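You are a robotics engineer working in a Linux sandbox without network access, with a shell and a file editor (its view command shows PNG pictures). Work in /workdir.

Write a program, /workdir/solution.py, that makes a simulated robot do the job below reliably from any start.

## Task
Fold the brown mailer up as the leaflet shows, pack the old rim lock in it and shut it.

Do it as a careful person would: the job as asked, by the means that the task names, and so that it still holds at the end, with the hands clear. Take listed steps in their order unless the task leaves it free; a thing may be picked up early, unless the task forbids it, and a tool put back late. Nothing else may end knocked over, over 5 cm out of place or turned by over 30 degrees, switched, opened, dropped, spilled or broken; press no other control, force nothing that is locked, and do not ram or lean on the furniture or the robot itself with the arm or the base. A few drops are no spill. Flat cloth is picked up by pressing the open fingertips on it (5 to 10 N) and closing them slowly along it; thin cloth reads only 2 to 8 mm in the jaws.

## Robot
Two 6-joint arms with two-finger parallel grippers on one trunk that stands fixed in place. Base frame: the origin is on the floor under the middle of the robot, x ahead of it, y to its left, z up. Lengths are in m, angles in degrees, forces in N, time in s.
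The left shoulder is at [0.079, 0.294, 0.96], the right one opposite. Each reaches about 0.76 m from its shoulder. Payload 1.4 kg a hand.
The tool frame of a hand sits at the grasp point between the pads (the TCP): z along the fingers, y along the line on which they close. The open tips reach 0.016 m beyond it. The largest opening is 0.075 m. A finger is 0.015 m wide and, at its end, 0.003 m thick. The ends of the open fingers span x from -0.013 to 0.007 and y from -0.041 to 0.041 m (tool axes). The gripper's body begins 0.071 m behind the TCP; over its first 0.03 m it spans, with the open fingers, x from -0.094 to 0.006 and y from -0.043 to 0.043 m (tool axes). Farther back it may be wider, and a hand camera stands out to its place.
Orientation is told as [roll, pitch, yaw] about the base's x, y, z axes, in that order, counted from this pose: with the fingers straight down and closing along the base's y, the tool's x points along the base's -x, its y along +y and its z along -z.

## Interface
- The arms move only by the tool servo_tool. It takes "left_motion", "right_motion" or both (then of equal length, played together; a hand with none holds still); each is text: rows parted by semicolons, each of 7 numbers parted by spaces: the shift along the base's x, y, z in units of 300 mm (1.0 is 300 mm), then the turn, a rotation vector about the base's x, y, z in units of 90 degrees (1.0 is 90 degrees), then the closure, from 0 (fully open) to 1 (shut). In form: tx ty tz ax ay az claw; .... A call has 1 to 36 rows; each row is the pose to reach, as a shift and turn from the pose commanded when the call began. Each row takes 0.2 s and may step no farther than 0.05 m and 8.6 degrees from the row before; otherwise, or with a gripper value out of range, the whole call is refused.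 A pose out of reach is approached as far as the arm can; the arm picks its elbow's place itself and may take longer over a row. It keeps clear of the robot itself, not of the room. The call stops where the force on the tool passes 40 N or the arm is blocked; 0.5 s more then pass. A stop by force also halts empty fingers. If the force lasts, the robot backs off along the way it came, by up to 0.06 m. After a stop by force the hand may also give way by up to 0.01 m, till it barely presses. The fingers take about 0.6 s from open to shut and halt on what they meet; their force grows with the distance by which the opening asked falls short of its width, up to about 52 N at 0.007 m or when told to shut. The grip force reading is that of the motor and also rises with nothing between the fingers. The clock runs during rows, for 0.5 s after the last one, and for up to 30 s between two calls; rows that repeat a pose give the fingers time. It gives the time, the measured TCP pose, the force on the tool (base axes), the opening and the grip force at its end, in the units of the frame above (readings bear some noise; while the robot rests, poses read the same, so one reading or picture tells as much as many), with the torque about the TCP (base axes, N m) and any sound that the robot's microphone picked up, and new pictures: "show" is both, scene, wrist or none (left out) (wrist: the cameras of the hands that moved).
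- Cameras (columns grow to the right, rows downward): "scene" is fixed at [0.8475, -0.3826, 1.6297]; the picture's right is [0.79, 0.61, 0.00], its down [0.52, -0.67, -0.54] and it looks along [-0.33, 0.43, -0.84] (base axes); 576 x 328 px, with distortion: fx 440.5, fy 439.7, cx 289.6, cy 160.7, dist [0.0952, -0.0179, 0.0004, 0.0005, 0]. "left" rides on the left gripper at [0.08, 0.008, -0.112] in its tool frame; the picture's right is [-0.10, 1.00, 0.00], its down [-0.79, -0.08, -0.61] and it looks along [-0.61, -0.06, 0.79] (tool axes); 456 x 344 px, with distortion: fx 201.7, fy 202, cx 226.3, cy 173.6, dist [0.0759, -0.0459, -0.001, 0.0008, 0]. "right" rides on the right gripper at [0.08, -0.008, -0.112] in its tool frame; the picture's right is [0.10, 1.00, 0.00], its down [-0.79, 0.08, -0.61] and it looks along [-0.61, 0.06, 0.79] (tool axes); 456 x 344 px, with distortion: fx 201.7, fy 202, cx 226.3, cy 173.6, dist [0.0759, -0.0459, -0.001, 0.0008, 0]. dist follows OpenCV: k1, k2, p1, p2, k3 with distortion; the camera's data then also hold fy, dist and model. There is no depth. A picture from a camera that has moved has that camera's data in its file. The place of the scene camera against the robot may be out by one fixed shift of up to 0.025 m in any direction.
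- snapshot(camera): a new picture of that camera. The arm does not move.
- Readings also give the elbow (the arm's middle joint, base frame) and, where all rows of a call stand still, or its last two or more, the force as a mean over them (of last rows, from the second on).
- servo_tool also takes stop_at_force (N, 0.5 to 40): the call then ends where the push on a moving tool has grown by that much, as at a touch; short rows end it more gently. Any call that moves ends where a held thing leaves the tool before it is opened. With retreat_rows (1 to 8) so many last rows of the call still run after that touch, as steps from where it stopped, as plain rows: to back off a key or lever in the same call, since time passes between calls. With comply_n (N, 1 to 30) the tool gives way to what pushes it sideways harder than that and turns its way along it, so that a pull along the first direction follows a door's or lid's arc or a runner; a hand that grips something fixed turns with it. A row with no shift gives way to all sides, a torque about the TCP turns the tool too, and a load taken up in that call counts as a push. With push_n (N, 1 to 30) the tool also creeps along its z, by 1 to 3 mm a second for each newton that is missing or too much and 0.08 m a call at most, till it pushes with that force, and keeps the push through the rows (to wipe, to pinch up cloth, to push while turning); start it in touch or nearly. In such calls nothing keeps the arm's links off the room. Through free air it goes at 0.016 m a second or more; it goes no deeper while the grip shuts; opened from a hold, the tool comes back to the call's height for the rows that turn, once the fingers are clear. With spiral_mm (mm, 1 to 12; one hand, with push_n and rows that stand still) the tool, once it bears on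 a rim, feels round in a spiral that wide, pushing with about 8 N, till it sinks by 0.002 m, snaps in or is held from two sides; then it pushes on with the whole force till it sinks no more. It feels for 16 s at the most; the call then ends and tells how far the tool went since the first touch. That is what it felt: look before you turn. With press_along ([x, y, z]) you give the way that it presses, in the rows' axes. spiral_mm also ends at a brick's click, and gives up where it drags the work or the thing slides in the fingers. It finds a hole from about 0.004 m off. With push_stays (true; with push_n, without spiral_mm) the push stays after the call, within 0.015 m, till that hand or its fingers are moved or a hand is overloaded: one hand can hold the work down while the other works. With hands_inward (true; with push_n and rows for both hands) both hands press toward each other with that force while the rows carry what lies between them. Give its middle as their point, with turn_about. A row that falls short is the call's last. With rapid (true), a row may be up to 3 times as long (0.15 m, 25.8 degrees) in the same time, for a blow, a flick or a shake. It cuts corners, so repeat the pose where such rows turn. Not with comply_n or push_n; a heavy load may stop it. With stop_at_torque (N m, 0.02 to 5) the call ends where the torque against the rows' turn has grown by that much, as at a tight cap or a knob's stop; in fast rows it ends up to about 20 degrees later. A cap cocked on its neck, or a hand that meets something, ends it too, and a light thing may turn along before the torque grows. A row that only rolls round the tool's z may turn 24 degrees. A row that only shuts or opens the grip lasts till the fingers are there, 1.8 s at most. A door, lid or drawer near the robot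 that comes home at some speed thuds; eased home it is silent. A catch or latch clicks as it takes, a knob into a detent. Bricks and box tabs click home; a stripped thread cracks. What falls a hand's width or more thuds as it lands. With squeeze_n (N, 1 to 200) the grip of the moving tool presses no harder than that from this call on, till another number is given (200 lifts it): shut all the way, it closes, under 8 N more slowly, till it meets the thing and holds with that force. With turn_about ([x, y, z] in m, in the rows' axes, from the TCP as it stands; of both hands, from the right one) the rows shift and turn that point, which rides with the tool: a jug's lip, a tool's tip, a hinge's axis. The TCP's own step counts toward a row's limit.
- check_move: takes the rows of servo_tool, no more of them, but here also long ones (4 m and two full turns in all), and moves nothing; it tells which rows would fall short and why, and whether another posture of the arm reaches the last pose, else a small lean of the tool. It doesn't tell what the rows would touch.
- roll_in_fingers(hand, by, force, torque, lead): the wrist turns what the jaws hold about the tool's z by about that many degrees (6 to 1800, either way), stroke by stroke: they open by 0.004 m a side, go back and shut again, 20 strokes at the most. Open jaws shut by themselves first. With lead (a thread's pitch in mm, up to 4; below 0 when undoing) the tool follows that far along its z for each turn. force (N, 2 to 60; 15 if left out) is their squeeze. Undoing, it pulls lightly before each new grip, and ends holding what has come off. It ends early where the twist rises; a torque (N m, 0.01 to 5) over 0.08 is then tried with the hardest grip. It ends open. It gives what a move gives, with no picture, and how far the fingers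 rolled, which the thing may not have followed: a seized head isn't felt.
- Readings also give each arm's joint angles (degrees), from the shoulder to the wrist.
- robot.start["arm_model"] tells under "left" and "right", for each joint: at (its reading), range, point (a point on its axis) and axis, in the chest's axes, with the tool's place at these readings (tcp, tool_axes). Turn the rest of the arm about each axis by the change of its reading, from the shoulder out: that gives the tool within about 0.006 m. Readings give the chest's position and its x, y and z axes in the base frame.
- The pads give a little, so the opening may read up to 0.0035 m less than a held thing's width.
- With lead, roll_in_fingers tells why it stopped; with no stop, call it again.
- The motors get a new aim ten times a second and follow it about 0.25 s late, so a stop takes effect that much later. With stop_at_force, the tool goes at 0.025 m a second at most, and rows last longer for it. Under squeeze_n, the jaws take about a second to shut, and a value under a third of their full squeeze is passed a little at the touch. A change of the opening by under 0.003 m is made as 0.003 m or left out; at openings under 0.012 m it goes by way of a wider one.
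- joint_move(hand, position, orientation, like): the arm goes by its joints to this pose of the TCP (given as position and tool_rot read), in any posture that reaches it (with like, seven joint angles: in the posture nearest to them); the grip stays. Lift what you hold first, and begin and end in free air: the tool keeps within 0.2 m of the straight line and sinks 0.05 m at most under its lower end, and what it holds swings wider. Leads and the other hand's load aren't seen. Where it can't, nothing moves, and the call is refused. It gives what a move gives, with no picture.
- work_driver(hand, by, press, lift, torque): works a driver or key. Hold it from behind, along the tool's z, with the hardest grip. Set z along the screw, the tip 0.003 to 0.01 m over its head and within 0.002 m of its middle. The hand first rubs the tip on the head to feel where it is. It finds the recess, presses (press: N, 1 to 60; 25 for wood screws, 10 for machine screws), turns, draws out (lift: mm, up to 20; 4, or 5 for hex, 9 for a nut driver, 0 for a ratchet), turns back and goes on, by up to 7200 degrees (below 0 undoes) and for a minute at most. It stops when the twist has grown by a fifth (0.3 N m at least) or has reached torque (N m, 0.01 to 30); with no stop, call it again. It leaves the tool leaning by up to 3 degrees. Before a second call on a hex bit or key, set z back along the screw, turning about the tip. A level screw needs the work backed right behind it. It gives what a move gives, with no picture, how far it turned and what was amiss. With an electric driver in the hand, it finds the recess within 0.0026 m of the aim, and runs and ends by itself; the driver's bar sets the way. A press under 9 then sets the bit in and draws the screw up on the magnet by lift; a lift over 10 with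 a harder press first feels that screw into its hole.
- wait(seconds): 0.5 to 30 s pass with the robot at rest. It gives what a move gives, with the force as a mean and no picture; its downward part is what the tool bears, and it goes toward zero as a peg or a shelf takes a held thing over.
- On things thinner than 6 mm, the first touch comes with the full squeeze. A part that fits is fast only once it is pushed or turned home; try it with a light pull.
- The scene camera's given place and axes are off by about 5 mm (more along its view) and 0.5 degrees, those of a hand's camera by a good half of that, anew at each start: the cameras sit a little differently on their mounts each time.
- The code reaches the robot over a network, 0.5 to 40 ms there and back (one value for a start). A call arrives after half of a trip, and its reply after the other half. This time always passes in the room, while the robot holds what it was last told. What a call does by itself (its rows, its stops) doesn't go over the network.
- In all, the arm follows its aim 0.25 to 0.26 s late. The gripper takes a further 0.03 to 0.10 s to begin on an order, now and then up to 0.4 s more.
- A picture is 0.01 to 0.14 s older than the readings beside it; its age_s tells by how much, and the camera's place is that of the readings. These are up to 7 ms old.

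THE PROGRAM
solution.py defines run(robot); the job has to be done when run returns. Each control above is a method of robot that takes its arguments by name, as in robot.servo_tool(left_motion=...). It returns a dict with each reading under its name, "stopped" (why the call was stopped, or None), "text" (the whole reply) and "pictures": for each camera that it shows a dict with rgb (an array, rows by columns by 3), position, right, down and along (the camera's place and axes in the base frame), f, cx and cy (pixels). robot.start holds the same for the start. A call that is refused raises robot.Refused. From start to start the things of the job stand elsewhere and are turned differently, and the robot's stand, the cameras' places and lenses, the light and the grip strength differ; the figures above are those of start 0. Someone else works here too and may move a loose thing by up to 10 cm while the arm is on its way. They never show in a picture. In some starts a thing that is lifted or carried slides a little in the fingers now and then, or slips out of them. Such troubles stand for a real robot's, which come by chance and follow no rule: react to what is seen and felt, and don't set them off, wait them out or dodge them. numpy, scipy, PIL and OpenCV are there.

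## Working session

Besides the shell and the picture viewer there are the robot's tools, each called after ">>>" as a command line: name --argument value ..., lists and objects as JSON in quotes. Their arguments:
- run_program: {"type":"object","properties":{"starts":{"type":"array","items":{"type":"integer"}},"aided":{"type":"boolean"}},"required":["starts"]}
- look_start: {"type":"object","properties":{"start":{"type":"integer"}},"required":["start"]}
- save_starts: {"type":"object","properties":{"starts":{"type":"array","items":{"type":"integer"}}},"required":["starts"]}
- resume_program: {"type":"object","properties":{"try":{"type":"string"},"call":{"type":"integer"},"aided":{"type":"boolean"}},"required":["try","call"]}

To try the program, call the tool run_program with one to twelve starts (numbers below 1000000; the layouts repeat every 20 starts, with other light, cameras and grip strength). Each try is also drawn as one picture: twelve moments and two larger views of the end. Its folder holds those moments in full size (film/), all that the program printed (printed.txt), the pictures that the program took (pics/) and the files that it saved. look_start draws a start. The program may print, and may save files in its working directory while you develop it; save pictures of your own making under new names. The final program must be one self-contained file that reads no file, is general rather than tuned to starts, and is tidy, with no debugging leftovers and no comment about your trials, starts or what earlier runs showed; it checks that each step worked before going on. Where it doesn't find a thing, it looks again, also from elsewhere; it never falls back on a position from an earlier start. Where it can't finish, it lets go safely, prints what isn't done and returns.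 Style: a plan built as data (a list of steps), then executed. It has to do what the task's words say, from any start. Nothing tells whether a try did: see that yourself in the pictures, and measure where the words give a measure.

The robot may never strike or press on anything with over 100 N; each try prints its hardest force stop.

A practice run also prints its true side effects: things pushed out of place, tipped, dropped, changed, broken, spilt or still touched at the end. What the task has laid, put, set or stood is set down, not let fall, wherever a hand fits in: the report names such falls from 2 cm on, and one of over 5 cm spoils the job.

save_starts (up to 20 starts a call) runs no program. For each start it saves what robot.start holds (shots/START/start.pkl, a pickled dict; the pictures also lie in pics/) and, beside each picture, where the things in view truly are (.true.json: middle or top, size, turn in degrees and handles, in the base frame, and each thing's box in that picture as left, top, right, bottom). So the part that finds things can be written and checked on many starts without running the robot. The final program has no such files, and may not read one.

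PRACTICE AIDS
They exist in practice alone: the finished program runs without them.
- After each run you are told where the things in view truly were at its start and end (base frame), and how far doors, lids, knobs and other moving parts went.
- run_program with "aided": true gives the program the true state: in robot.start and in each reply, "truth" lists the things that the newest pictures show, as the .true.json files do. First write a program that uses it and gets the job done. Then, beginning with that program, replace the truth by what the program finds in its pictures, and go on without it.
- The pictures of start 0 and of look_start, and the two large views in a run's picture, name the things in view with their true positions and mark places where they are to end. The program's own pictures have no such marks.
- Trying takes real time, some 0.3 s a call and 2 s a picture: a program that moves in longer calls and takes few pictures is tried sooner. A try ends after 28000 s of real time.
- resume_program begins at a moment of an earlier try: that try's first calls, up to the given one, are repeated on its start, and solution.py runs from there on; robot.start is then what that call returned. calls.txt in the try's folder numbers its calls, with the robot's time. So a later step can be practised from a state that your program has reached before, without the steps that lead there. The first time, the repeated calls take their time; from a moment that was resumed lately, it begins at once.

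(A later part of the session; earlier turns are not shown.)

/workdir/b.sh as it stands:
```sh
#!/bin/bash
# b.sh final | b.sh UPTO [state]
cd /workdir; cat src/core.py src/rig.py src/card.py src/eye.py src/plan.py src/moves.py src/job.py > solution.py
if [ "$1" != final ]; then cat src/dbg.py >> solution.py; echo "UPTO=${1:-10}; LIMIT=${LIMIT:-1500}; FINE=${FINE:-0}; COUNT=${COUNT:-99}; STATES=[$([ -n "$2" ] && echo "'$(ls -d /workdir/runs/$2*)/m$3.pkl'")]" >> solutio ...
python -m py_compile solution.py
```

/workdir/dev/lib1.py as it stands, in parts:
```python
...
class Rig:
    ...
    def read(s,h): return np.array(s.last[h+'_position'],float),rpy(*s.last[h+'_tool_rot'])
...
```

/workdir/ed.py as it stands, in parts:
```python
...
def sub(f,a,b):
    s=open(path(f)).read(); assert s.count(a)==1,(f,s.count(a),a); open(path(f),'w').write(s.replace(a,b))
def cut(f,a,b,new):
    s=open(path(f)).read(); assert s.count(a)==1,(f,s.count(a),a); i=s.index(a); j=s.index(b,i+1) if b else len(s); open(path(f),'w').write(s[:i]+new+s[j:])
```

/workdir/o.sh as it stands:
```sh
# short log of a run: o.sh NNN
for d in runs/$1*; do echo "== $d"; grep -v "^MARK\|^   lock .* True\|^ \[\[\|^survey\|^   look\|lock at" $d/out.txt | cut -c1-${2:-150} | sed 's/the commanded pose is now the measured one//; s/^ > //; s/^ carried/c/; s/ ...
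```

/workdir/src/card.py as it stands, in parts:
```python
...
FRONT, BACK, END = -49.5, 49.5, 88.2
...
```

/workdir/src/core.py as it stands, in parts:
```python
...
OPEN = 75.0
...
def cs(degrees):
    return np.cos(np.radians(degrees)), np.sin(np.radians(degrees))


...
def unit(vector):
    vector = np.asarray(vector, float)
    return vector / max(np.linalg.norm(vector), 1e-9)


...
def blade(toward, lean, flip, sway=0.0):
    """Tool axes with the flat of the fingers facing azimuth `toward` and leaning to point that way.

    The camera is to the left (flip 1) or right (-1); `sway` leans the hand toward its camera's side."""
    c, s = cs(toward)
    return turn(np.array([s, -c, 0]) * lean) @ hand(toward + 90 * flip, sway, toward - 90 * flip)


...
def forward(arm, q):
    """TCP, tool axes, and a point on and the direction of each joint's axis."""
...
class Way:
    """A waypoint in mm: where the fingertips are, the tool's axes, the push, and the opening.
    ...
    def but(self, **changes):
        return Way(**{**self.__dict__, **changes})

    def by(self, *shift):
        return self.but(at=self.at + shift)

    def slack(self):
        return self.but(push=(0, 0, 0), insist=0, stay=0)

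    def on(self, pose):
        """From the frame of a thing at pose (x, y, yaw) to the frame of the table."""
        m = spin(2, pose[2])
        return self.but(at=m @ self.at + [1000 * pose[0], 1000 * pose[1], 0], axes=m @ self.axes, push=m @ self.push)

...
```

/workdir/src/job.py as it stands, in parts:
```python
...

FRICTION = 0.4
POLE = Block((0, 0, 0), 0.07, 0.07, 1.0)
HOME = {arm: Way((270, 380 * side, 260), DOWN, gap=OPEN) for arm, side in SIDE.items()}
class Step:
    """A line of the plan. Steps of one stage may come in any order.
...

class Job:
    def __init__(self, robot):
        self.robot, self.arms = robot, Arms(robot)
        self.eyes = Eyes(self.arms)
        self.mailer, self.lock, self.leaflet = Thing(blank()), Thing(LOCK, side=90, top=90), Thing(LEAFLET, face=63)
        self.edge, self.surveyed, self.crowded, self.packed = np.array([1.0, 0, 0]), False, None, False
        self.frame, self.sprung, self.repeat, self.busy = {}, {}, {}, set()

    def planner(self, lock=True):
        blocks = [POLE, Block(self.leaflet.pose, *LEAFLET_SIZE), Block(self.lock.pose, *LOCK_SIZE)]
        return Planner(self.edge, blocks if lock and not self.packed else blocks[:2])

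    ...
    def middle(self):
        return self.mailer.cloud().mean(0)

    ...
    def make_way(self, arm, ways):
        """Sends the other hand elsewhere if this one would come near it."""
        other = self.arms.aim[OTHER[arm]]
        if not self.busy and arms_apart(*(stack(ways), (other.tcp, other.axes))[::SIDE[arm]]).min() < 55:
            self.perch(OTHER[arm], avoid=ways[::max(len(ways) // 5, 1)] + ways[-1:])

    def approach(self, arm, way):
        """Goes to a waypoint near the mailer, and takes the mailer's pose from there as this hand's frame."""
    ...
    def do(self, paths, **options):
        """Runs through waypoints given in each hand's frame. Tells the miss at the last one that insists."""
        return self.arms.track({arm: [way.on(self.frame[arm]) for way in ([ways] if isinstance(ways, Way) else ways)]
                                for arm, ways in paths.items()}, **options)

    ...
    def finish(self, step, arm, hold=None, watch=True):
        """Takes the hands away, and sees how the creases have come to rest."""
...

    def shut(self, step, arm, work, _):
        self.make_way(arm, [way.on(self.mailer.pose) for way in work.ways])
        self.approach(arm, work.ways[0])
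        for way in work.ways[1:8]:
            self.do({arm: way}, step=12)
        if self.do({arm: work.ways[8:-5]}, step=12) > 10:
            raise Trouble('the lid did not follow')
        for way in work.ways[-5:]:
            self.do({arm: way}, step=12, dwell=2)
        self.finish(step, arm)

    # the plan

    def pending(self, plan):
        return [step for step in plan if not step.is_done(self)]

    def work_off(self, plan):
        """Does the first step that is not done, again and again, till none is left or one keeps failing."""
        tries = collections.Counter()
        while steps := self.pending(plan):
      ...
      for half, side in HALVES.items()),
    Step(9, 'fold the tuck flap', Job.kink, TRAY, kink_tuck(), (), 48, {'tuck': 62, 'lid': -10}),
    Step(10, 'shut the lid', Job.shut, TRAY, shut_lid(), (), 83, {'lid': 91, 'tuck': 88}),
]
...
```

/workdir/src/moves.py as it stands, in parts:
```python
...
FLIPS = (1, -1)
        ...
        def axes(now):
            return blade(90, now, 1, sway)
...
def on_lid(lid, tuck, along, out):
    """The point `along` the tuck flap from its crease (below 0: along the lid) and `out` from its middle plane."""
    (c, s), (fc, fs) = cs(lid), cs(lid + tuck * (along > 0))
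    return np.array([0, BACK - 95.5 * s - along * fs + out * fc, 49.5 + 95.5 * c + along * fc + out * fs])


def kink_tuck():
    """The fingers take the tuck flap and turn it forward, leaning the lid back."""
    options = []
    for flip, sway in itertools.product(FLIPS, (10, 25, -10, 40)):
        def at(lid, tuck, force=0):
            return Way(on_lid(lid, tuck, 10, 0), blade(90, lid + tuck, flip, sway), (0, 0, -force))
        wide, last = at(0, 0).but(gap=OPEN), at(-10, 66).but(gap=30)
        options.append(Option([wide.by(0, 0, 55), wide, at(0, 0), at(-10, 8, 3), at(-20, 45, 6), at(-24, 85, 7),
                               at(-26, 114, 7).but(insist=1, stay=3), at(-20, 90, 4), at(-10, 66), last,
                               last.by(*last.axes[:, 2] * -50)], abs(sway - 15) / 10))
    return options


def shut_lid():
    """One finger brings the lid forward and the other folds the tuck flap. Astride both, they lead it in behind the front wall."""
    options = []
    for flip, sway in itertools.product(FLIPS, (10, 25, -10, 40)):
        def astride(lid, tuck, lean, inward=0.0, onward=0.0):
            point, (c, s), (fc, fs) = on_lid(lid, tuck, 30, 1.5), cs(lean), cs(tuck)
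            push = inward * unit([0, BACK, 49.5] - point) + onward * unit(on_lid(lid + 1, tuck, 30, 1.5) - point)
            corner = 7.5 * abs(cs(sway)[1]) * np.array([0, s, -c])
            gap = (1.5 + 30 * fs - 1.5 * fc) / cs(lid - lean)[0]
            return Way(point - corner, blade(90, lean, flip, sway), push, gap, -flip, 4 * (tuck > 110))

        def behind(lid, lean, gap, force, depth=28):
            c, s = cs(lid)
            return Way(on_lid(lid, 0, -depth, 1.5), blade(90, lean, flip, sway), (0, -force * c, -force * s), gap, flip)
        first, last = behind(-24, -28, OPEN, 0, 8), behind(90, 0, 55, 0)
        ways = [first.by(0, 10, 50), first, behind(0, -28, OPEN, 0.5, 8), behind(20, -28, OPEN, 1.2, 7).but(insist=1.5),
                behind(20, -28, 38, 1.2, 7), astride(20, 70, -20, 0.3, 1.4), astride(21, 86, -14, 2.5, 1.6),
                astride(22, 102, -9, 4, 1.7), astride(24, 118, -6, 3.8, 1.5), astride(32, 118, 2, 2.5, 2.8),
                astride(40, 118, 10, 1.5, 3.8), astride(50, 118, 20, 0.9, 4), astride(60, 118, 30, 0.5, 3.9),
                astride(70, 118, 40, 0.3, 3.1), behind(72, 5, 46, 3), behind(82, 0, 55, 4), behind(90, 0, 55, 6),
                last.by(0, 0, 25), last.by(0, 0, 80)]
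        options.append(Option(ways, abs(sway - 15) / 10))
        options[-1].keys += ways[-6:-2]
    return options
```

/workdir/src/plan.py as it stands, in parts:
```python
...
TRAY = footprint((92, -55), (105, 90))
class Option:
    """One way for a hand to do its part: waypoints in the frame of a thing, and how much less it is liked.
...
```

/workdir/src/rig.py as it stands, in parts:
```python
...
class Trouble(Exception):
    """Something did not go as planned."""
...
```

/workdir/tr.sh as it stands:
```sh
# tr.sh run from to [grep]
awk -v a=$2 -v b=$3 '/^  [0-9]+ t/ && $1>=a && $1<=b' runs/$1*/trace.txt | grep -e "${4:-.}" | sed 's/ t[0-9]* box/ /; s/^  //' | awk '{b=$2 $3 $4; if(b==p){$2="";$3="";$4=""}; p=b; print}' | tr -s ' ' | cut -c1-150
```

```bash
cd /workdir && cat ed.py && cat > /tmp/p.py <<'EOF'
from ed import *
s=open('src/moves.py').read()
i=s.index('def kink_tuck():')
s=s[:i]+'''def kink_tuck():
    """The fingers take the tuck flap and turn it forward. Pressed down and leaning back, the lid keeps the tray from tipping."""
    options = []
    for flip, sway in itertools.product(FLIPS, (10, 25, -10, 40)):
        def at(lid, tuck, force=0):
            return Way(on_lid(lid, tuck, 10, 0), blade(90, lid + tuck, flip, sway), (0, 0, -force))
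        wide, last = at(0, 0).but(gap=OPEN), at(-22, 68).but(gap=30)
        options.append(Option([wide.by(0, 0, 55), wide, at(0, 0), at(-15, 5, 3), at(-32, 20, 6), at(-44, 50, 8), at(-42, 85, 10),
                               at(-39, 118, 10).but(insist=1, stay=3), at(-32, 92, 6), at(-22, 68), last,
                               last.by(*last.axes[:, 2] * -50)], abs(sway - 15) / 10))
    return options


def shut_lid():
    """One finger brings the lid forward and the other folds the tuck flap. Astride both, they lead it in behind the front wall."""
    options = []
    for flip, sway in itertools.product(FLIPS, (10, 25, -10, 40)):
        def astride(lid, tuck, lean, inward=0.0, onward=0.0):
            point, (c, s), (fc, fs) = on_lid(lid, tuck, 33, 1.5), cs(lean), cs(tuck)
            push = inward * unit([0, BACK, 49.5] - point) + onward * unit(on_lid(lid + 1, tuck, 33, 1.5) - point)
            corner = 7.5 * abs(cs(sway)[1]) * np.array([0, s, -c])
            gap = (1.5 + 33 * fs - 1.5 * fc) / cs(lid - lean)[0]
            return Way(point - corner, blade(90, lean, flip, sway), push, gap, -flip, 4 * (tuck > 110))

        def behind(lid, lean, gap, force, depth=28):
            c, s = cs(lid)
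            return Way(on_lid(lid, 0, -depth, 1.5), blade(90, lean, flip, sway), (0, -force * c, -force * s), gap, flip)
        first, last = behind(-35, -28, OPEN, 0, 9), behind(90, 0, 55, 0)
        ways = [first.by(0, 10, 50), first, behind(-10, -28, OPEN, 0.5, 9), behind(12, -28, OPEN, 1.2, 9),
                behind(32, -28, OPEN, 1.8, 9).but(insist=1.5), behind(32, -28, 46, 1.8, 9),
                astride(32, 64, -18, 0, 1.8), astride(32, 80, -11, 1.8, 1.9), astride(32, 95, -5, 3, 2),
                astride(32, 108, -1, 3, 2.1), astride(33, 118, 3, 2.5, 2.6),
                astride(40, 118, 10, 1.5, 3.6), astride(50, 118, 20, 0.9, 4), astride(60, 118, 30, 0.5, 3.9),
                astride(70, 118, 40, 0.3, 3.1), behind(72, 5, 48, 3), behind(82, 0, 55, 4), behind(90, 0, 55, 6),
                last.by(0, 0, 25), last.by(0, 0, 80)]
        options.append(Option(ways, abs(sway - 15) / 10))
        options[-1].keys += ways[-6:-2]
    return options
'''
open('src/moves.py','w').write(s)
cut('job','    def shut(self','    # the plan','''    def shut(self, step, arm, work, _):
        """Takes the lid from where it rests, and checks on the way that it follows."""
        start = [way.by(*on_lid(self.mailer['lid'] - 13, 0, -9, 1.5) - work.ways[1].at) for way in work.ways[:2]]
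        self.make_way(arm, [way.on(self.mailer.pose) for way in start + work.ways])
        self.approach(arm, start[0])
        for way in start[1:] + work.ways[2:-5]:
            if self.do({arm: way}, step=12) > 10:
                raise Trouble('the lid did not follow')
        for way in work.ways[-5:]:
            self.do({arm: way}, step=12, dwell=2)
        self.finish(step, arm)

''')
sub('job',"48, {'tuck': 62, 'lid': -10}","54, {'tuck': 65, 'lid': -20}")
EOF
python /tmp/p.py && sed -n '/def shut(/,/def pending/p' src/job.py && FINE=1 COUNT=2 ./b.sh 10 073_start0 589
```

```text
def path(f): return '/workdir/src/'+f+('' if f.endswith('.py') else '.py')
def sub(f,a,b):
    s=open(path(f)).read(); assert s.count(a)==1,(f,s.count(a),a); open(path(f),'w').write(s.replace(a,b))
def cut(f,a,b,new):
    s=open(path(f)).read(); assert s.count(a)==1,(f,s.count(a),a); i=s.index(a); j=s.index(b,i+1) if b else len(s); open(path(f),'w').write(s[:i]+new+s[j:])
    def shut(self, step, arm, work, _):
        """Takes the lid from where it rests, and checks on the way that it follows."""
        start = [way.by(*on_lid(self.mailer['lid'] - 13, 0, -9, 1.5) - work.ways[1].at) for way in work.ways[:2]]
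        self.make_way(arm, [way.on(self.mailer.pose) for way in start + work.ways])
        self.approach(arm, start[0])
        for way in start[1:] + work.ways[2:-5]:
            if self.do({arm: way}, step=12) > 10:
                raise Trouble('the lid did not follow')
        for way in work.ways[-5:]:
            self.do({arm: way}, step=12, dwell=2)
        self.finish(step, arm)

    # the plan

    def pending(self, plan):
```

>>> resume_program --try "073_start0" --call 589 --aided true

```text
start 0: the program ran to its end; ended at 1043 s after 72 calls; force stops 0; side effects: none; picture: runs/077_start0/film.png
truly, at the start (base frame, m): brown mailer middle [0.443, 0.029, 0.741], turned -53.0 degrees; old rim lock middle [0.684, -0.074, 0.75], turned -79.0 degrees; brown mailer inside top [0.447, 0.031, 0.743], turned -53.0 degrees; brown mailer left inner wall middle [0.344, 0.162, 0.741], turned to 0.0 degrees (shut 90.0, open 0.0); brown mailer left wall top middle [0.36, 0.14, 0.741], turned to -0.0 degrees (shut 90.0, open 0.0); brown mailer left outer wall middle [0.376, 0.119, 0.741], turned to -0.0 degrees (shut 90.0, open 0.0); brown mailer left back ear middle [0.438, 0.157, 0.741], turned to 0.0 degrees (shut 90.0, open 0.0); brown mailer left front ear middle [0.322, 0.07, 0.741], turned to -0.0 degrees (shut 90.0, open 0.0); brown mailer left lid wing middle [0.504, 0.192, 0.741], turned to 0.0 degrees (shut 90.0, open 0.0); brown mailer back wall middle [0.502, 0.073, 0.741], turned to -0.0 degrees (shut 90.0, open 0.0); brown mailer front wall middle [0.385, -0.015, 0.741], turned to 0.0 degrees (shut 90.0, open 0.0); brown mailer lid middle [0.56, 0.116, 0.741], turned to -0.0 degrees (shut 90.0, open 0.0); brown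 mailer tuck flap middle [0.615, 0.156, 0.741], turned to -0.0 degrees (shut 90.0, open 0.0); brown mailer right back ear middle [0.565, -0.013, 0.741], turned to 0.0 degrees (shut 90.0, open 0.0); brown mailer right outer wall middle [0.511, -0.062, 0.741], turned to -0.0 degrees (shut 90.0, open 0.0); brown mailer right front ear middle [0.449, -0.1, 0.741], turned to -0.0 degrees (shut 90.0, open 0.0)
truly, at the end (base frame, m): brown mailer middle [0.385, 0.063, 0.741], turned -46.0 degrees; old rim lock middle [0.409, 0.067, 0.753], turned -46.0 degrees; brown mailer inside top [0.388, 0.066, 0.743], turned -46.0 degrees; brown mailer tuck flap middle [0.435, 0.11, 0.893], turned to 66.9 degrees (shut 90.0, open 0.0); brown mailer left lid wing middle [0.369, 0.154, 0.841], turned to 89.1 degrees (shut 90.0, open 0.0); brown mailer left wall top middle [0.326, 0.125, 0.789], turned to 91.9 degrees (shut 90.0, open 0.0); brown mailer lid middle [0.434, 0.109, 0.834], turned to -19.5 degrees (shut 90.0, open 0.0); brown mailer left inner wall middle [0.329, 0.122, 0.766], turned to 87.2 degrees (shut 90.0, open 0.0); brown mailer left outer wall middle [0.324, 0.127, 0.766], turned to 89.4 degrees (shut 90.0, open 0.0); brown mailer right lid wing middle [0.476, 0.041, 0.841], turned to 85.5 degrees (shut 90.0, open 0.0); brown mailer front wall middle [0.349, 0.029, 0.765], turned to 89.4 degrees (shut 90.0, open 0.0); brown mailer back wall middle [0.421, 0.097, 0.766], turned to 89.1 degrees (shut 90.0, open 0.0); brown mailer right wall top middle [0.444, 0.001, 0.789], turned to 92.4 degrees (shut 90.0, open 0.0); brown mailer right inner wall middle [0.441, 0.004, 0.766], turned to 86.8 degrees (shut 90.0, open 0.0); brown mailer right outer wall middle [0.446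, -0.001, 0.766], turned to 89.4 degrees (shut 90.0, open 0.0)
truly, parts that move: brown mailer left inner wall turns from 90 (shut) to 0 (open) degrees: 0 at the start, 0 to 87.2 on the way, 87.2 at the end; brown mailer left wall top turns from 90 (shut) to 0 (open) degrees: -0 at the start, -0 to 92 on the way, 91.9 at the end; brown mailer left outer wall turns from 90 (shut) to 0 (open) degrees: -0 at the start, -0 to 89.4 on the way, 89.4 at the end; brown mailer left back ear turns from 90 (shut) to 0 (open) degrees: 0 at the start, 0 to 0 on the way, 0 at the end; brown mailer left front ear turns from 90 (shut) to 0 (open) degrees: -0 at the start, -0 to 89.4 on the way, 89.4 at the end; brown mailer left lid wing turns from 90 (shut) to 0 (open) degrees: 0 at the start, 0 to 89.2 on the way, 89.1 at the end; brown mailer back wall turns from 90 (shut) to 0 (open) degrees: -0 at the start, -0 to 91.1 on the way, 89.1 at the end; brown mailer front wall turns from 90 (shut) to 0 (open) degrees: 0 at the start, 0 to 91.6 on the way, 89.4 at the end
```

```bash
cd /workdir && bash o.sh 077; bash tr.sh 077_start0 589 700 | tail -45
```

```text
== runs/077_start0
tuck flap: right m21 7/None; c left(25 -50 31) 2 to(370 68 -53) miss(17 -2 6); tuck flap: left m25 0/None; END t1043 real140 ['shut the lid']; 
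599 (330 165 -110) |r(2 117 129) e(2 1 1) w2 ba=89 li=-36 tu=44
600 (329 165 -110) |r(1 111 129) e(2 2 1) w2 tu=81
601 (345 159 -109) |r(2 85 128) e(1 0 3) w2 fr=92 li=40 tu=87 tilt=47
602 |r(2 84 128) e(1 -1 3) w2
603 |r(2 80 132) e(2 3 -4) w2 li=45 tu=65 tilt=49
604 (329 165 -109) |r(3 83 148) e(2 2 3) w2 li=15 tu=54 tilt=21
605 (327 165 -109) |r(0 81 147) e(0 -1 2) w30 li=12 tu=48 tilt=14
606 (355 151 -118) |r(26 25 169) e(1 -2 -3) w30 tu=39 tilt=0
607 (363 70 -83) |r(122 -76 255) e(1 -1 0) w74 li=17 tu=37
614 |r(202 -88 253) e(0 -1 -1) w74
615 (364 70 -84) |l(26 -47 90) e(-3 -3 0) w75 li=6 tu=47
619 (378 67 -74) |l(11 -62 30) e(-2 -2 -1) w75 li=21 tu=44 rfe=89 rw=85
620 |l(11 -63 30) e(-2 -2 -1) w75
621 (365 58 -85) |l(15 -44 29) e(-2 -2 -2) w3 fr=90
622 |l(15 -45 29) e(-2 -2 -2) w3
623 |l(15 -45 29) e(-2 -2 -2) w3
624 |l(15 -44 29) e(-1 -1 -2) w3
625 (374 60 -69) |l(17 -45 30) e(-1 5 -1) w3 
626 (378 62 -54) |l(17 -47 30) e(1 5 -1) w3 
627 |l(17 -47 30) e(1 5 -1) w3
628 |l(18 -47 30) e(1 5 -1) w3
629 (377 61 -54) |l(18 -47 30) e(1 3 -1) w3 
630 |l(17 -45 30) e(0 2 0) w3
631 (387 66 -47) |l(9 -57 30) e(1 3 0) w75 
632 |l(5 -62 87) e(-2 1 -3) w75 li=12 tu=39
633 |l(-118 19 255) e(-2 -2 -1) w75 li=16
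637 |r(246 -391 261) e(0 -1 1) w74
638 |l(6 -27 176) e(0 -2 0) w75 li=22 tu=46
642 |l(6 22 146) e(0 -1 -2) w75 lfe=89
643 (387 66 -46) |l(6 22 146) e(0 0 -2) w2 li=17 tu=42
644 (388 67 -47) |l(7 80 148) e(1 3 -4) w2 li=-15 tu=7
645 (388 68 -48) |l(5 109 135) e(1 7 -5) w2 li=-26 tu=22 tilt=5
646 (388 65 -45) |l(8 126 124) e(0 10 -4) w2 tu=50 tilt=14
647 (384 60 -45) |l(6 118 122) e(-1 3 -6) w2 li=-33 tu=86 tilt=9
648 (357 42 -49) |l(5 140 99) e(1 0 -26) w2 li=-26 tu=130 tilt=28
649 |l(5 141 99) e(1 0 -26) w2
650 |l(5 141 99) e(1 0 -26) w2
651 |l(5 141 99) e(1 0 -26) w2
652 |l(5 141 99) e(1 0 -26) w2
653 |l(5 141 99) e(1 0 -26) w2
654 (354 36 -47) |l(3 134 115) e(-3 -5 -21) w2 tu=104 tilt=21
655 (385 63 -46) |l(5 85 145) e(-1 1 0) w2 li=-20 tu=67 tilt=0
656 |l(4 84 145) e(-2 0 0) w30
657 |l(-5 48 178) e(-2 -1 -1) w30
658 |l(-84 -36 257) e(-1 -1 0) w75
```

```bash
cd /workdir && grep -h "> fold the tuck" runs/07[2-6]*/out.txt; cat > /tmp/p.py <<'EOF'
from ed import *
cut('moves','''        def at(lid, tuck, force=0):''','''    return options


def shut_lid''','''        def at(lid, tuck, force=0):
            return Way(on_lid(lid, tuck, 18 + corner(sway), 0), blade(90, lid + tuck, flip, sway), (0, 0, -force))
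        wide, last = at(0, 0).but(gap=OPEN), at(-18, 68).but(gap=36)
        options.append(Option([wide.by(0, 0, 50), wide, at(0, 0), at(-14, 5, 3), at(-28, 22, 6), at(-37, 52, 7), at(-35, 86, 8),
                               at(-33, 118, 8).but(insist=1, stay=3), at(-27, 92, 5), at(-18, 68), last,
                               last.by(*last.axes[:, 2] * -50)], abs(sway - 15) / 10))
''')
sub('moves','''def kink_tuck():''','''def corner(sway):
    """How far a fingertip's corner reaches beyond its middle."""
    return 7.5 * abs(cs(sway)[1])


def kink_tuck():''')
sub('moves','''            corner = 7.5 * abs(cs(sway)[1]) * np.array([0, s, -c])
''','')
sub('moves','Way(point - corner, ','Way(point - corner(sway) * np.array([0, s, -c]), ')
sub('job',"{'tuck': 65, 'lid': -20}","{'tuck': 65, 'lid': -16}")
EOF
python /tmp/p.py && FINE=1 COUNT=2 ./b.sh 10 073_start0 589
```

```text
 > fold the tuck flap: left m24 opt 4/None
 > fold the tuck flap: right m25 opt 7/None
 > fold the tuck flap: right m25 opt 7/None
 > fold the tuck flap: right m25 opt 7/None
 > fold the tuck flap: right m25 opt 7/None
 > fold the tuck flap: right m25 opt 7/None
 > fold the tuck flap: right m25 opt 7/None
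 > fold the tuck flap: right m25 opt 7/None
 > fold the tuck flap: right m25 opt 7/None
 > fold the tuck flap: right m25 opt 7/None
 > fold the tuck flap: right m20 opt 7/None
 > fold the tuck flap: right m23 opt 7/None
 > fold the tuck flap: right m25 opt 5/None
 > fold the tuck flap: right m25 opt 5/None
```

>>> resume_program --try "073_start0" --call 589 --aided true

```text
start 0: the program ran to its end; ended at 1062 s after 103 calls; force stops 0; side effects: none; picture: runs/078_start0/film.png
truly, at the start (base frame, m): brown mailer middle [0.443, 0.029, 0.741], turned -53.0 degrees; old rim lock middle [0.684, -0.074, 0.75], turned -79.0 degrees; brown mailer inside top [0.447, 0.031, 0.743], turned -53.0 degrees; brown mailer left inner wall middle [0.344, 0.162, 0.741], turned to 0.0 degrees (shut 90.0, open 0.0); brown mailer left wall top middle [0.36, 0.14, 0.741], turned to -0.0 degrees (shut 90.0, open 0.0); brown mailer left outer wall middle [0.376, 0.119, 0.741], turned to -0.0 degrees (shut 90.0, open 0.0); brown mailer left back ear middle [0.438, 0.157, 0.741], turned to 0.0 degrees (shut 90.0, open 0.0); brown mailer left front ear middle [0.322, 0.07, 0.741], turned to -0.0 degrees (shut 90.0, open 0.0); brown mailer left lid wing middle [0.504, 0.192, 0.741], turned to 0.0 degrees (shut 90.0, open 0.0); brown mailer back wall middle [0.502, 0.073, 0.741], turned to -0.0 degrees (shut 90.0, open 0.0); brown mailer front wall middle [0.385, -0.015, 0.741], turned to 0.0 degrees (shut 90.0, open 0.0); brown mailer lid middle [0.56, 0.116, 0.741], turned to -0.0 degrees (shut 90.0, open 0.0); brown mailer tuck flap middle [0.615, 0.156, 0.741], turned to -0.0 degrees (shut 90.0, open 0.0); brown mailer right back ear middle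 [0.565, -0.013, 0.741], turned to 0.0 degrees (shut 90.0, open 0.0); brown mailer right outer wall middle [0.511, -0.062, 0.741], turned to -0.0 degrees (shut 90.0, open 0.0); brown mailer right front ear middle [0.449, -0.1, 0.741], turned to -0.0 degrees (shut 90.0, open 0.0)
truly, at the end (base frame, m): brown mailer middle [0.33, 0.073, 0.741], turned -94.0 degrees; old rim lock middle [0.334, 0.083, 0.753], turned -114.0 degrees; brown mailer inside top [0.334, 0.073, 0.743], turned -94.0 degrees; brown mailer left lid wing middle [0.357, 0.149, 0.833], turned to 89.2 degrees (shut 90.0, open 0.0); brown mailer right lid wing middle [0.347, -0.006, 0.833], turned to 87.2 degrees (shut 90.0, open 0.0); brown mailer tuck flap middle [0.338, 0.073, 0.887], turned to 64.8 degrees (shut 90.0, open 0.0); brown mailer right wall top middle [0.324, -0.012, 0.789], turned to 92.4 degrees (shut 90.0, open 0.0); brown mailer left wall top middle [0.335, 0.159, 0.789], turned to 91.9 degrees (shut 90.0, open 0.0); brown mailer lid middle [0.369, 0.071, 0.836], turned to 13.9 degrees (shut 90.0, open 0.0); brown mailer right outer wall middle [0.324, -0.015, 0.766], turned to 89.4 degrees (shut 90.0, open 0.0); brown mailer left outer wall middle [0.335, 0.162, 0.766], turned to 89.4 degrees (shut 90.0, open 0.0); brown mailer left inner wall middle [0.335, 0.155, 0.766], turned to 87.2 degrees (shut 90.0, open 0.0); brown mailer front wall middle [0.28, 0.077, 0.765], turned to 89.9 degrees (shut 90.0, open 0.0); brown mailer back wall middle [0.379, 0.07, 0.766], turned to 89.1 degrees (shut 90.0, open 0.0); mailer leaflet middle [0.769, 0.282, 0.873], turned -31.0 degrees
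truly, parts that move: brown mailer left inner wall turns from 90 (shut) to 0 (open) degrees: 0 at the start, 0 to 87.2 on the way, 87.2 at the end; brown mailer left wall top turns from 90 (shut) to 0 (open) degrees: -0 at the start, -0 to 92 on the way, 91.9 at the end; brown mailer left outer wall turns from 90 (shut) to 0 (open) degrees: -0 at the start, -0 to 89.4 on the way, 89.4 at the end; brown mailer left back ear turns from 90 (shut) to 0 (open) degrees: 0 at the start, 0 to 0 on the way, 0 at the end; brown mailer left front ear turns from 90 (shut) to 0 (open) degrees: -0 at the start, -0 to -0 on the way, -0 at the end; brown mailer left lid wing turns from 90 (shut) to 0 (open) degrees: 0 at the start, 0 to 89.2 on the way, 89.2 at the end; brown mailer back wall turns from 90 (shut) to 0 (open) degrees: -0 at the start, -0 to 91.6 on the way, 89.1 at the end; brown mailer front wall turns from 90 (shut) to 0 (open) degrees: 0 at the start, 0 to 90 on the way, 89.9 at the end
```

```bash
cd /workdir && bash o.sh 078; bash tr.sh 078_start0 589 700 | tail -70
```

```text
== runs/078_start0
c left(45 -50 31) 4 to(356 112 -124) miss(-3 1 0); tuck flap: right m25 5/None; shut the lid: right m24 7/None; 667 stopped in row 2 (right hand): the held thing left the tool;  the commanded pose is now the; END t1062 real162 ['shut the lid']; 
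607 (353 113 -125) |l(45 -43 29) e(1 3 -2) w3 
608 (353 113 -124) |l(45 -43 28) e(1 0 -1) w3 
609 |l(47 -41 28) e(2 3 -1) w75
610 |l(44 -49 91) e(1 -2 1) w75
611 |l(-40 -72 263) e(-2 0 0) w75
615 |l(-124 -36 239) e(0 -1 -1) w75
616 |r(1 55 213) e(1 -1 -3) w75
620 |r(-1 54 165) e(0 -2 -1) w75
621 (353 113 -125) |r(-1 55 164) e(1 -1 -2) w2 li=-0
622 (353 112 -124) |r(-1 79 160) e(1 -2 -3) w2 li=-12 tu=2
623 (354 112 -124) |r(1 96 155) e(2 -5 0) w2 li=-21 tu=13
624 (355 112 -125) |r(-1 103 148) e(1 -2 2) w2 ba=89 li=-30 tu=45
625 (353 113 -125) |r(-2 98 138) e(1 4 -3) w2 li=-35 tu=88
626 (352 114 -125) |r(-2 93 129) e(0 5 -3) w2 tu=122
627 (351 114 -125) |r(-2 93 130) e(0 4 -2) w2 
628 |r(-2 93 130) e(0 4 -2) w2
629 |r(-2 93 130) e(0 4 -2) w2
630 |r(-2 93 130) e(0 4 -2) w2
631 |r(-2 93 130) e(0 4 -2) w2
632 (350 115 -125) |r(-1 87 141) e(1 4 -2) w2 li=-30 tu=97
633 (348 116 -125) |r(-1 77 154) e(2 3 1) w2 li=-18 tu=70
634 |r(-1 77 155) e(1 2 1) w36
635 |r(18 39 180) e(-1 -1 -3) w36
636 |r(209 44 268) e(0 1 3) w75
640 |r(-2 112 171) e(1 1 -2) w75
644 |r(-3 101 121) e(1 0 -2) w75
645 |r(-2 71 131) e(1 0 -3) w75 li=-10
646 |r(-2 40 132) e(1 2 -3) w75 ba=91 li=10
647 (297 131 -115) |r(-6 54 121) e(3 -10 -3) w75 li=3
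648 |r(-7 57 121) e(2 -6 -2) w75
649 |r(-7 59 121) e(2 -4 -2) w75
650 |r(-7 60 121) e(2 -4 -2) w75
651 |r(-8 60 122) e(1 -4 -1) w75
652 (268 141 -115) |r(-11 84 123) e(1 -10 -1) w47 ba=89 li=-18 tu=98
653 |r(-17 37 134) e(1 -19 1) w46 li=-13 tu=111
654 |r(-17 46 123) e(1 -12 -1) w46 tu=126
655 (313 117 -128) |r(-17 14 110) e(5 9 -7) w43 li=-0 tu=104
656 (309 120 -128) |r(-17 22 104) e(6 6 -7) w40 li=-3 tu=112
657 |r(-17 22 102) e(6 4 -5) w39 tu=114
658 |r(-17 22 101) e(5 3 -5) w39 li=-0
659 |r(-18 21 102) e(5 2 -5) w39
660 (310 120 -127) |r(-17 20 102) e(4 2 -5) w39 
661 |r(-17 19 101) e(5 1 -5) w39
662 |r(-17 13 97) e(4 1 -1) w39 li=7
663 |r(-17 13 97) e(4 2 -1) w39
664 |r(-17 12 96) e(4 1 -1) w39
665 |r(-18 12 95) e(4 0 -2) w38
666 |r(-18 12 95) e(4 0 -3) w38 tu=116
667 |r(-18 9 81) e(3 4 -2) w35 ba=91 li=17 tu=125
668 |r(-17 6 80) e(4 2 -4) w36
669 |r(-17 6 79) e(4 1 -4) w36
670 |r(-17 6 79) e(4 1 -4) w36
671 |r(-17 6 79) e(4 1 -4) w36
672 |r(-18 6 79) e(3 1 -4) w36
673 |r(-18 2 70) e(3 3 2) w36 li=28
674 |r(-18 2 70) e(3 2 1) w36
675 |r(-18 2 70) e(3 2 1) w36
676 |r(-18 2 69) e(3 2 1) w36
677 |r(-18 2 69) e(3 2 1) w36
678 |r(-19 1 61) e(2 3 8) w36 li=39 tu=122
679 |r(-19 1 60) e(1 3 7) w36
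680 |r(-20 1 60) e(1 3 7) w36
681 |r(-20 0 60) e(1 2 7) w36
682 |r(-20 0 60) e(1 2 7) w36
683 (309 124 -121) |r(-21 41 92) e(-4 12 20) w49 li=15 tu=83
684 |r(-21 45 91) e(-4 19 30) w56
685 |r(-21 44 90) e(-4 18 39) w56
686 (295 135 -119) |r(-21 50 94) e(-9 6 18) w53 li=11
687 (294 134 -120) |r(-13 45 128) e(2 2 -3) w56 li=14 tu=68
688 (330 73 -94) |r(168 -41 234) e(-1 0 -1) w75 ba=89 tu=65
```

```bash
cd /workdir && cat > /tmp/p.py <<'EOF'
from ed import *
cut('moves','''        first, last = behind(-35''','''        options.append(Option(ways, abs(sway - 15) / 10))
        options[-1].keys += ways[-6:-2]''','''        over, last = astride(6, 61, -30, 0, 1.3).but(gap=39), behind(90, 0, 55, 0)
        first = over.slack().by(0, 68, 0)
        ways = [first.by(0, 0, 50), first.but(insist=1), over.by(0, 30, 0), over, astride(7, 78, -27, 2.5, 1.5).but(gap=39),
                astride(8, 92, -24, 4.5, 1.6).but(gap=39), astride(10, 106, -20, 5, 1.7).but(gap=39),
                astride(14, 116, -16, 4.5, 1.9), astride(26, 116, -4, 3, 2.6),
                astride(38, 116, 8, 1.8, 3.4), astride(50, 116, 20, 1, 3.9), astride(60, 116, 30, 0.5, 3.9),
                astride(70, 116, 40, 0.3, 3.1), behind(72, 5, 48, 3), behind(82, 0, 55, 4), behind(90, 0, 55, 6),
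                last.by(0, 0, 25), last.by(0, 0, 80)]
''')
sub('moves','at(-33, 118, 8)','at(-33, 114, 8)')
sub('moves','at(-18, 68).but(gap=36)','at(-16, 66).but(gap=36)')
sub('moves','at(-18, 68), last','at(-16, 66), last')
cut('job','    def shut(self','        for way in work.ways[-5:]','''    def shut(self, step, arm, work, _):
        """Leads the lid home, and checks on the way that it follows."""
        self.make_way(arm, [way.on(self.mailer.pose) for way in work.ways])
        self.approach(arm, work.ways[0])
        for way in work.ways[1:-5]:
            if self.do({arm: way}, step=12, within=2) > 10:
                raise Trouble('the lid did not follow')
''')
EOF
python /tmp/p.py && FINE=1 COUNT=2 ./b.sh 10 073_start0 589
```

```text
(no output)
```

>>> resume_program --try "073_start0" --call 589 --aided true

```text
start 0: the program ran to its end; ended at 1056 s after 98 calls; force stops 0; side effects: none; picture: runs/079_start0/film.png
truly, at the start (base frame, m): brown mailer middle [0.443, 0.029, 0.741], turned -53.0 degrees; old rim lock middle [0.684, -0.074, 0.75], turned -79.0 degrees; brown mailer inside top [0.447, 0.031, 0.743], turned -53.0 degrees; brown mailer left inner wall middle [0.344, 0.162, 0.741], turned to 0.0 degrees (shut 90.0, open 0.0); brown mailer left wall top middle [0.36, 0.14, 0.741], turned to -0.0 degrees (shut 90.0, open 0.0); brown mailer left outer wall middle [0.376, 0.119, 0.741], turned to -0.0 degrees (shut 90.0, open 0.0); brown mailer left back ear middle [0.438, 0.157, 0.741], turned to 0.0 degrees (shut 90.0, open 0.0); brown mailer left front ear middle [0.322, 0.07, 0.741], turned to -0.0 degrees (shut 90.0, open 0.0); brown mailer left lid wing middle [0.504, 0.192, 0.741], turned to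 0.0 degrees (shut 90.0, open 0.0); brown mailer back wall middle [0.502, 0.073, 0.741], turned to -0.0 degrees (shut 90.0, open 0.0); brown mailer front wall middle [0.385, -0.015, 0.741], turned to 0.0 degrees (shut 90.0, open 0.0); brown mailer lid middle [0.56, 0.116, 0.741], turned to -0.0 degrees (shut 90.0, open 0.0); brown mailer tuck flap middle [0.615, 0.156, 0.741], turned to -0.0 degrees (shut 90.0, open 0.0); brown mailer right back ear middle [0.565, -0.013, 0.741], turned to 0.0 degrees (shut 90.0, open 0.0); brown mailer right outer wall middle [0.511, -0.062, 0.741], turned to -0.0 degrees (shut 90.0, open 0.0); brown mailer right front ear middle [0.449, -0.1, 0.741], turned to -0.0 degrees (shut 90.0, open 0.0)
truly, at the end (base frame, m): brown mailer inside top [0.351, 0.114, 0.743], turned -125.0 degrees; brown mailer left wall top middle [0.397, 0.186, 0.789], turned to 92.0 degrees (shut 90.0, open 0.0); brown mailer left lid wing middle [0.393, 0.179, 0.77], turned to 89.2 degrees (shut 90.0, open 0.0); brown mailer left outer wall middle [0.399, 0.189, 0.766], turned to 89.4 degrees (shut 90.0, open 0.0); brown mailer left inner wall middle [0.395, 0.183, 0.766], turned to 87.2 degrees (shut 90.0, open 0.0); brown mailer lid middle [0.348, 0.116, 0.787], turned to 91.4 degrees (shut 90.0, open 0.0); brown mailer right wall top middle [0.299, 0.047, 0.789], turned to 92.4 degrees (shut 90.0, open 0.0); brown mailer front wall middle [0.307, 0.145, 0.765], turned to 89.1 degrees (shut 90.0, open 0.0); brown mailer right outer wall middle [0.297, 0.044, 0.766], turned to 89.4 degrees (shut 90.0, open 0.0); brown mailer right lid wing middle [0.303, 0.053, 0.77], turned to 88.6 degrees (shut 90.0, open 0.0); brown mailer right inner wall middle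 [0.301, 0.05, 0.766], turned to 86.7 degrees (shut 90.0, open 0.0); brown mailer back wall middle [0.388, 0.088, 0.766], turned to 91.4 degrees (shut 90.0, open 0.0); mailer leaflet middle [0.769, 0.282, 0.873], turned -31.0 degrees
truly, parts that move: brown mailer left inner wall turns from 90 (shut) to 0 (open) degrees: 0 at the start, 0 to 87.2 on the way, 87.2 at the end; brown mailer left wall top turns from 90 (shut) to 0 (open) degrees: -0 at the start, -0 to 92 on the way, 92 at the end; brown mailer left outer wall turns from 90 (shut) to 0 (open) degrees: -0 at the start, -0 to 89.4 on the way, 89.4 at the end; brown mailer left back ear turns from 90 (shut) to 0 (open) degrees: 0 at the start, 0 to 0 on the way, 0 at the end; brown mailer left front ear turns from 90 (shut) to 0 (open) degrees: -0 at the start, -0 to -0 on the way, -0 at the end; brown mailer left lid wing turns from 90 (shut) to 0 (open) degrees: 0 at the start, 0 to 89.2 on the way, 89.2 at the end; brown mailer back wall turns from 90 (shut) to 0 (open) degrees: -0 at the start, -0 to 91.6 on the way, 91.4 at the end; brown mailer front wall turns from 90 (shut) to 0 (open) degrees: 0 at the start, 0 to 90.1 on the way, 89.1 at the end
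```

```bash
cd /workdir && bash o.sh 079; bash tr.sh 079_start0 620 720 | tail -70
```

```text
== runs/079_start0
c left(45 -50 31) 4 to(356 112 -124) miss(-3 1 -1); tuck flap: right m25 5/None; shut the lid: right m23 7/None; END t1056 real161 []; 
620 (353 113 -125) |r(-1 54 164) e(1 -1 -2) w2 li=0
621 (354 112 -124) |r(1 78 160) e(2 -2 -3) w2 li=-12 tu=2
622 |r(1 95 155) e(2 -6 0) w2 li=-21 tu=13
623 (355 111 -125) |r(-2 104 146) e(2 0 0) w2 ba=89 li=-32 tu=47
624 (354 113 -125) |r(-1 97 139) e(1 4 -2) w2 li=-34 tu=87
625 (351 114 -125) |r(-2 94 130) e(0 6 -3) w2 tu=118
626 |r(-2 94 130) e(0 5 -3) w2
627 |r(-3 94 130) e(0 5 -3) w2
628 |r(-2 94 130) e(0 5 -3) w2
629 |r(-2 94 130) e(0 5 -3) w2
630 |r(-3 93 130) e(0 5 -3) w2
631 (350 115 -125) |r(-1 87 142) e(1 4 -2) w2 li=-29 tu=96
632 (349 116 -125) |r(0 74 155) e(2 4 1) w2 li=-17 tu=70
633 |r(-1 72 154) e(1 2 -1) w36
634 |r(19 36 181) e(0 0 -3) w36
635 |r(209 42 267) e(0 -1 1) w75
639 |r(0 86 211) e(1 1 -2) w39
643 |r(-1 86 163) e(2 0 0) w39
644 |r(-1 43 162) e(2 -4 -1) w39 li=-5
645 |r(-2 16 162) e(1 -2 -1) w39 ba=91 li=3
646 |r(-1 12 150) e(1 0 -3) w39 li=6 tu=86
647 |r(0 15 137) e(3 4 -7) w39 tu=108
648 |r(0 12 129) e(3 3 -6) w39 li=10 tu=119
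649 |r(0 8 121) e(3 2 -5) w36 li=14 tu=125
650 |r(0 7 122) e(3 1 -5) w36
651 |r(0 8 122) e(3 1 -5) w36
652 |r(0 6 121) e(3 0 -6) w36
653 |r(0 7 122) e(3 1 -5) w36
654 |r(0 -6 112) e(3 2 -3) w36 li=23
655 |r(0 -7 112) e(3 2 -4) w36
656 |r(0 -7 111) e(3 2 -4) w36
657 |r(0 -7 112) e(3 1 -3) w36
658 |r(0 -7 112) e(3 1 -3) w36
659 |r(0 -19 98) e(3 2 -3) w37 li=35
660 |r(0 -19 98) e(3 1 -3) w37
661 |r(0 -20 97) e(3 1 -3) w37
662 |r(0 -20 97) e(3 1 -3) w37
663 |r(0 -20 97) e(3 1 -3) w37
664 |r(0 -28 82) e(3 1 -2) w37 li=48
665 |r(0 -28 82) e(3 1 -2) w37
666 |r(0 -29 82) e(3 1 -2) w37
667 |r(0 -29 82) e(3 0 -2) w37
668 |r(0 -29 82) e(3 1 -2) w37
669 |r(0 -33 67) e(3 2 -2) w37 li=60
670 |r(0 -33 67) e(3 1 -2) w37
671 |r(0 -34 66) e(3 1 -2) w37
672 |r(0 -34 66) e(3 1 -2) w37
673 |r(0 -34 65) e(3 0 -4) w37 li=62
674 |r(0 -35 51) e(3 2 -1) w37 li=71
675 |r(0 -35 51) e(3 1 -2) w37 tu=123
676 |r(0 -35 51) e(3 1 -2) w37
677 |r(0 -35 51) e(3 1 -2) w37
678 |r(0 -35 51) e(3 1 -2) w37
679 (348 117 -125) |r(-1 -3 68) e(1 4 -3) w46 li=79 tu=98
680 |r(0 -5 58) e(3 5 -3) w55 li=88 tu=91
681 |r(0 -5 54) e(3 6 3) w55 li=91 tu=88
682 |r(-2 -9 76) e(1 3 0) w55
683 |r(-1 -10 128) e(2 1 -3) w55
684 |r(212 62 236) e(1 -1 0) w75
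```

View /workdir/runs/079_start0/film.png

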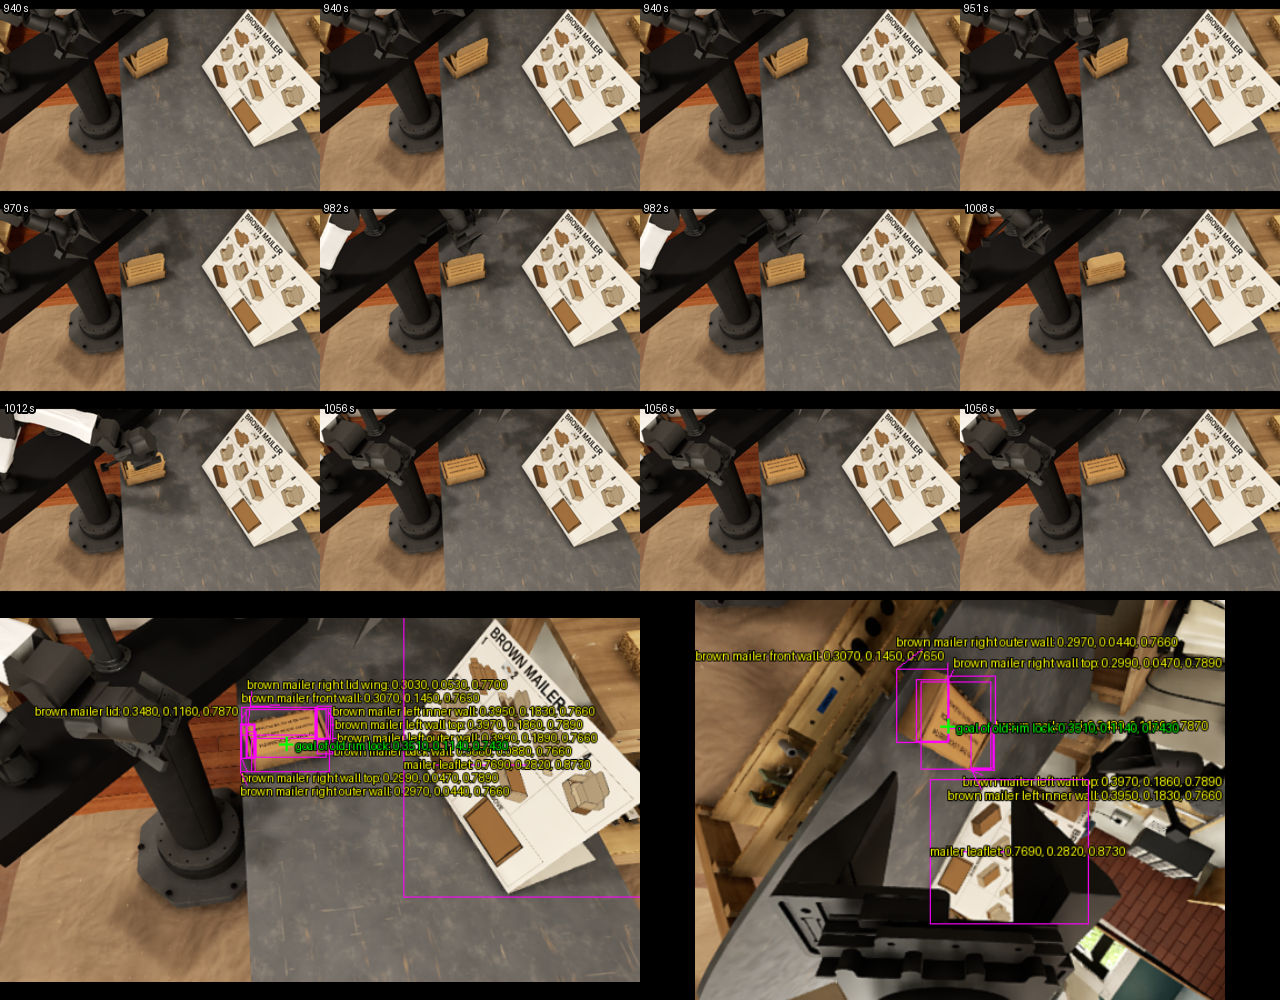

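```bash
cd /workdir && cat > /tmp/p.py <<'EOF'
from ed import *
sub('moves','astride(7, 78, -27, 2.5, 1.5)','astride(7, 78, -27, 2, 1.5)')
sub('moves','astride(8, 92, -24, 4.5, 1.6)','astride(8, 92, -24, 3, 1.6)')
sub('moves','astride(10, 106, -20, 5, 1.7)','astride(10, 106, -20, 3.6, 1.7)')
sub('moves','astride(14, 116, -16, 4.5, 1.9), astride(26, 116, -4, 3, 2.6)','astride(14, 116, -16, 3.4, 1.9), astride(26, 116, -4, 2.4, 2.6)')
sub('moves','astride(38, 116, 8, 1.8, 3.4), astride(50, 116, 20, 1, 3.9)','astride(38, 116, 8, 1.5, 3.4), astride(50, 116, 20, 0.9, 3.9)')
sub('job','self.do({arm: way}, step=12, within=2) > 10','self.do({arm: way}, step=12) > 10')
sub('job','''class Job:
''','''class Kink(Step):
    """The step that folds the tuck flap where the lid can then be shut with one of the `hold` options, and leaves the lid open."""

    def is_done(self, job):
        return super().is_done(job) and not 13 < job.mailer['lid'] < SHUT

    def rank(self, job, poses):
        best = job.planner().rank(self.work, (), poses)
        best[:, :2] = np.minimum(best[:, :2], job.planner().rank(self.hold, (), poses)[:, :2])
        return best


class Job:
''')
sub('job',"Step(9, 'fold the tuck flap', Job.kink, TRAY, kink_tuck(), (), 54,","Kink(9, 'fold the tuck flap', Job.kink, TRAY, kink_tuck(), shut_lid(), 54,")
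sub('job',"shut_lid(), (), 83,","shut_lid(), (), SHUT,")
sub('job',"FRICTION = 0.4\n","FRICTION, SHUT = 0.4, 83\n")
EOF
python /tmp/p.py && FINE=0 LIMIT=2600 ./b.sh 10; rm -rf /tmp/src_080; cp -r src /tmp/src_080
```

```text
(no output)
```

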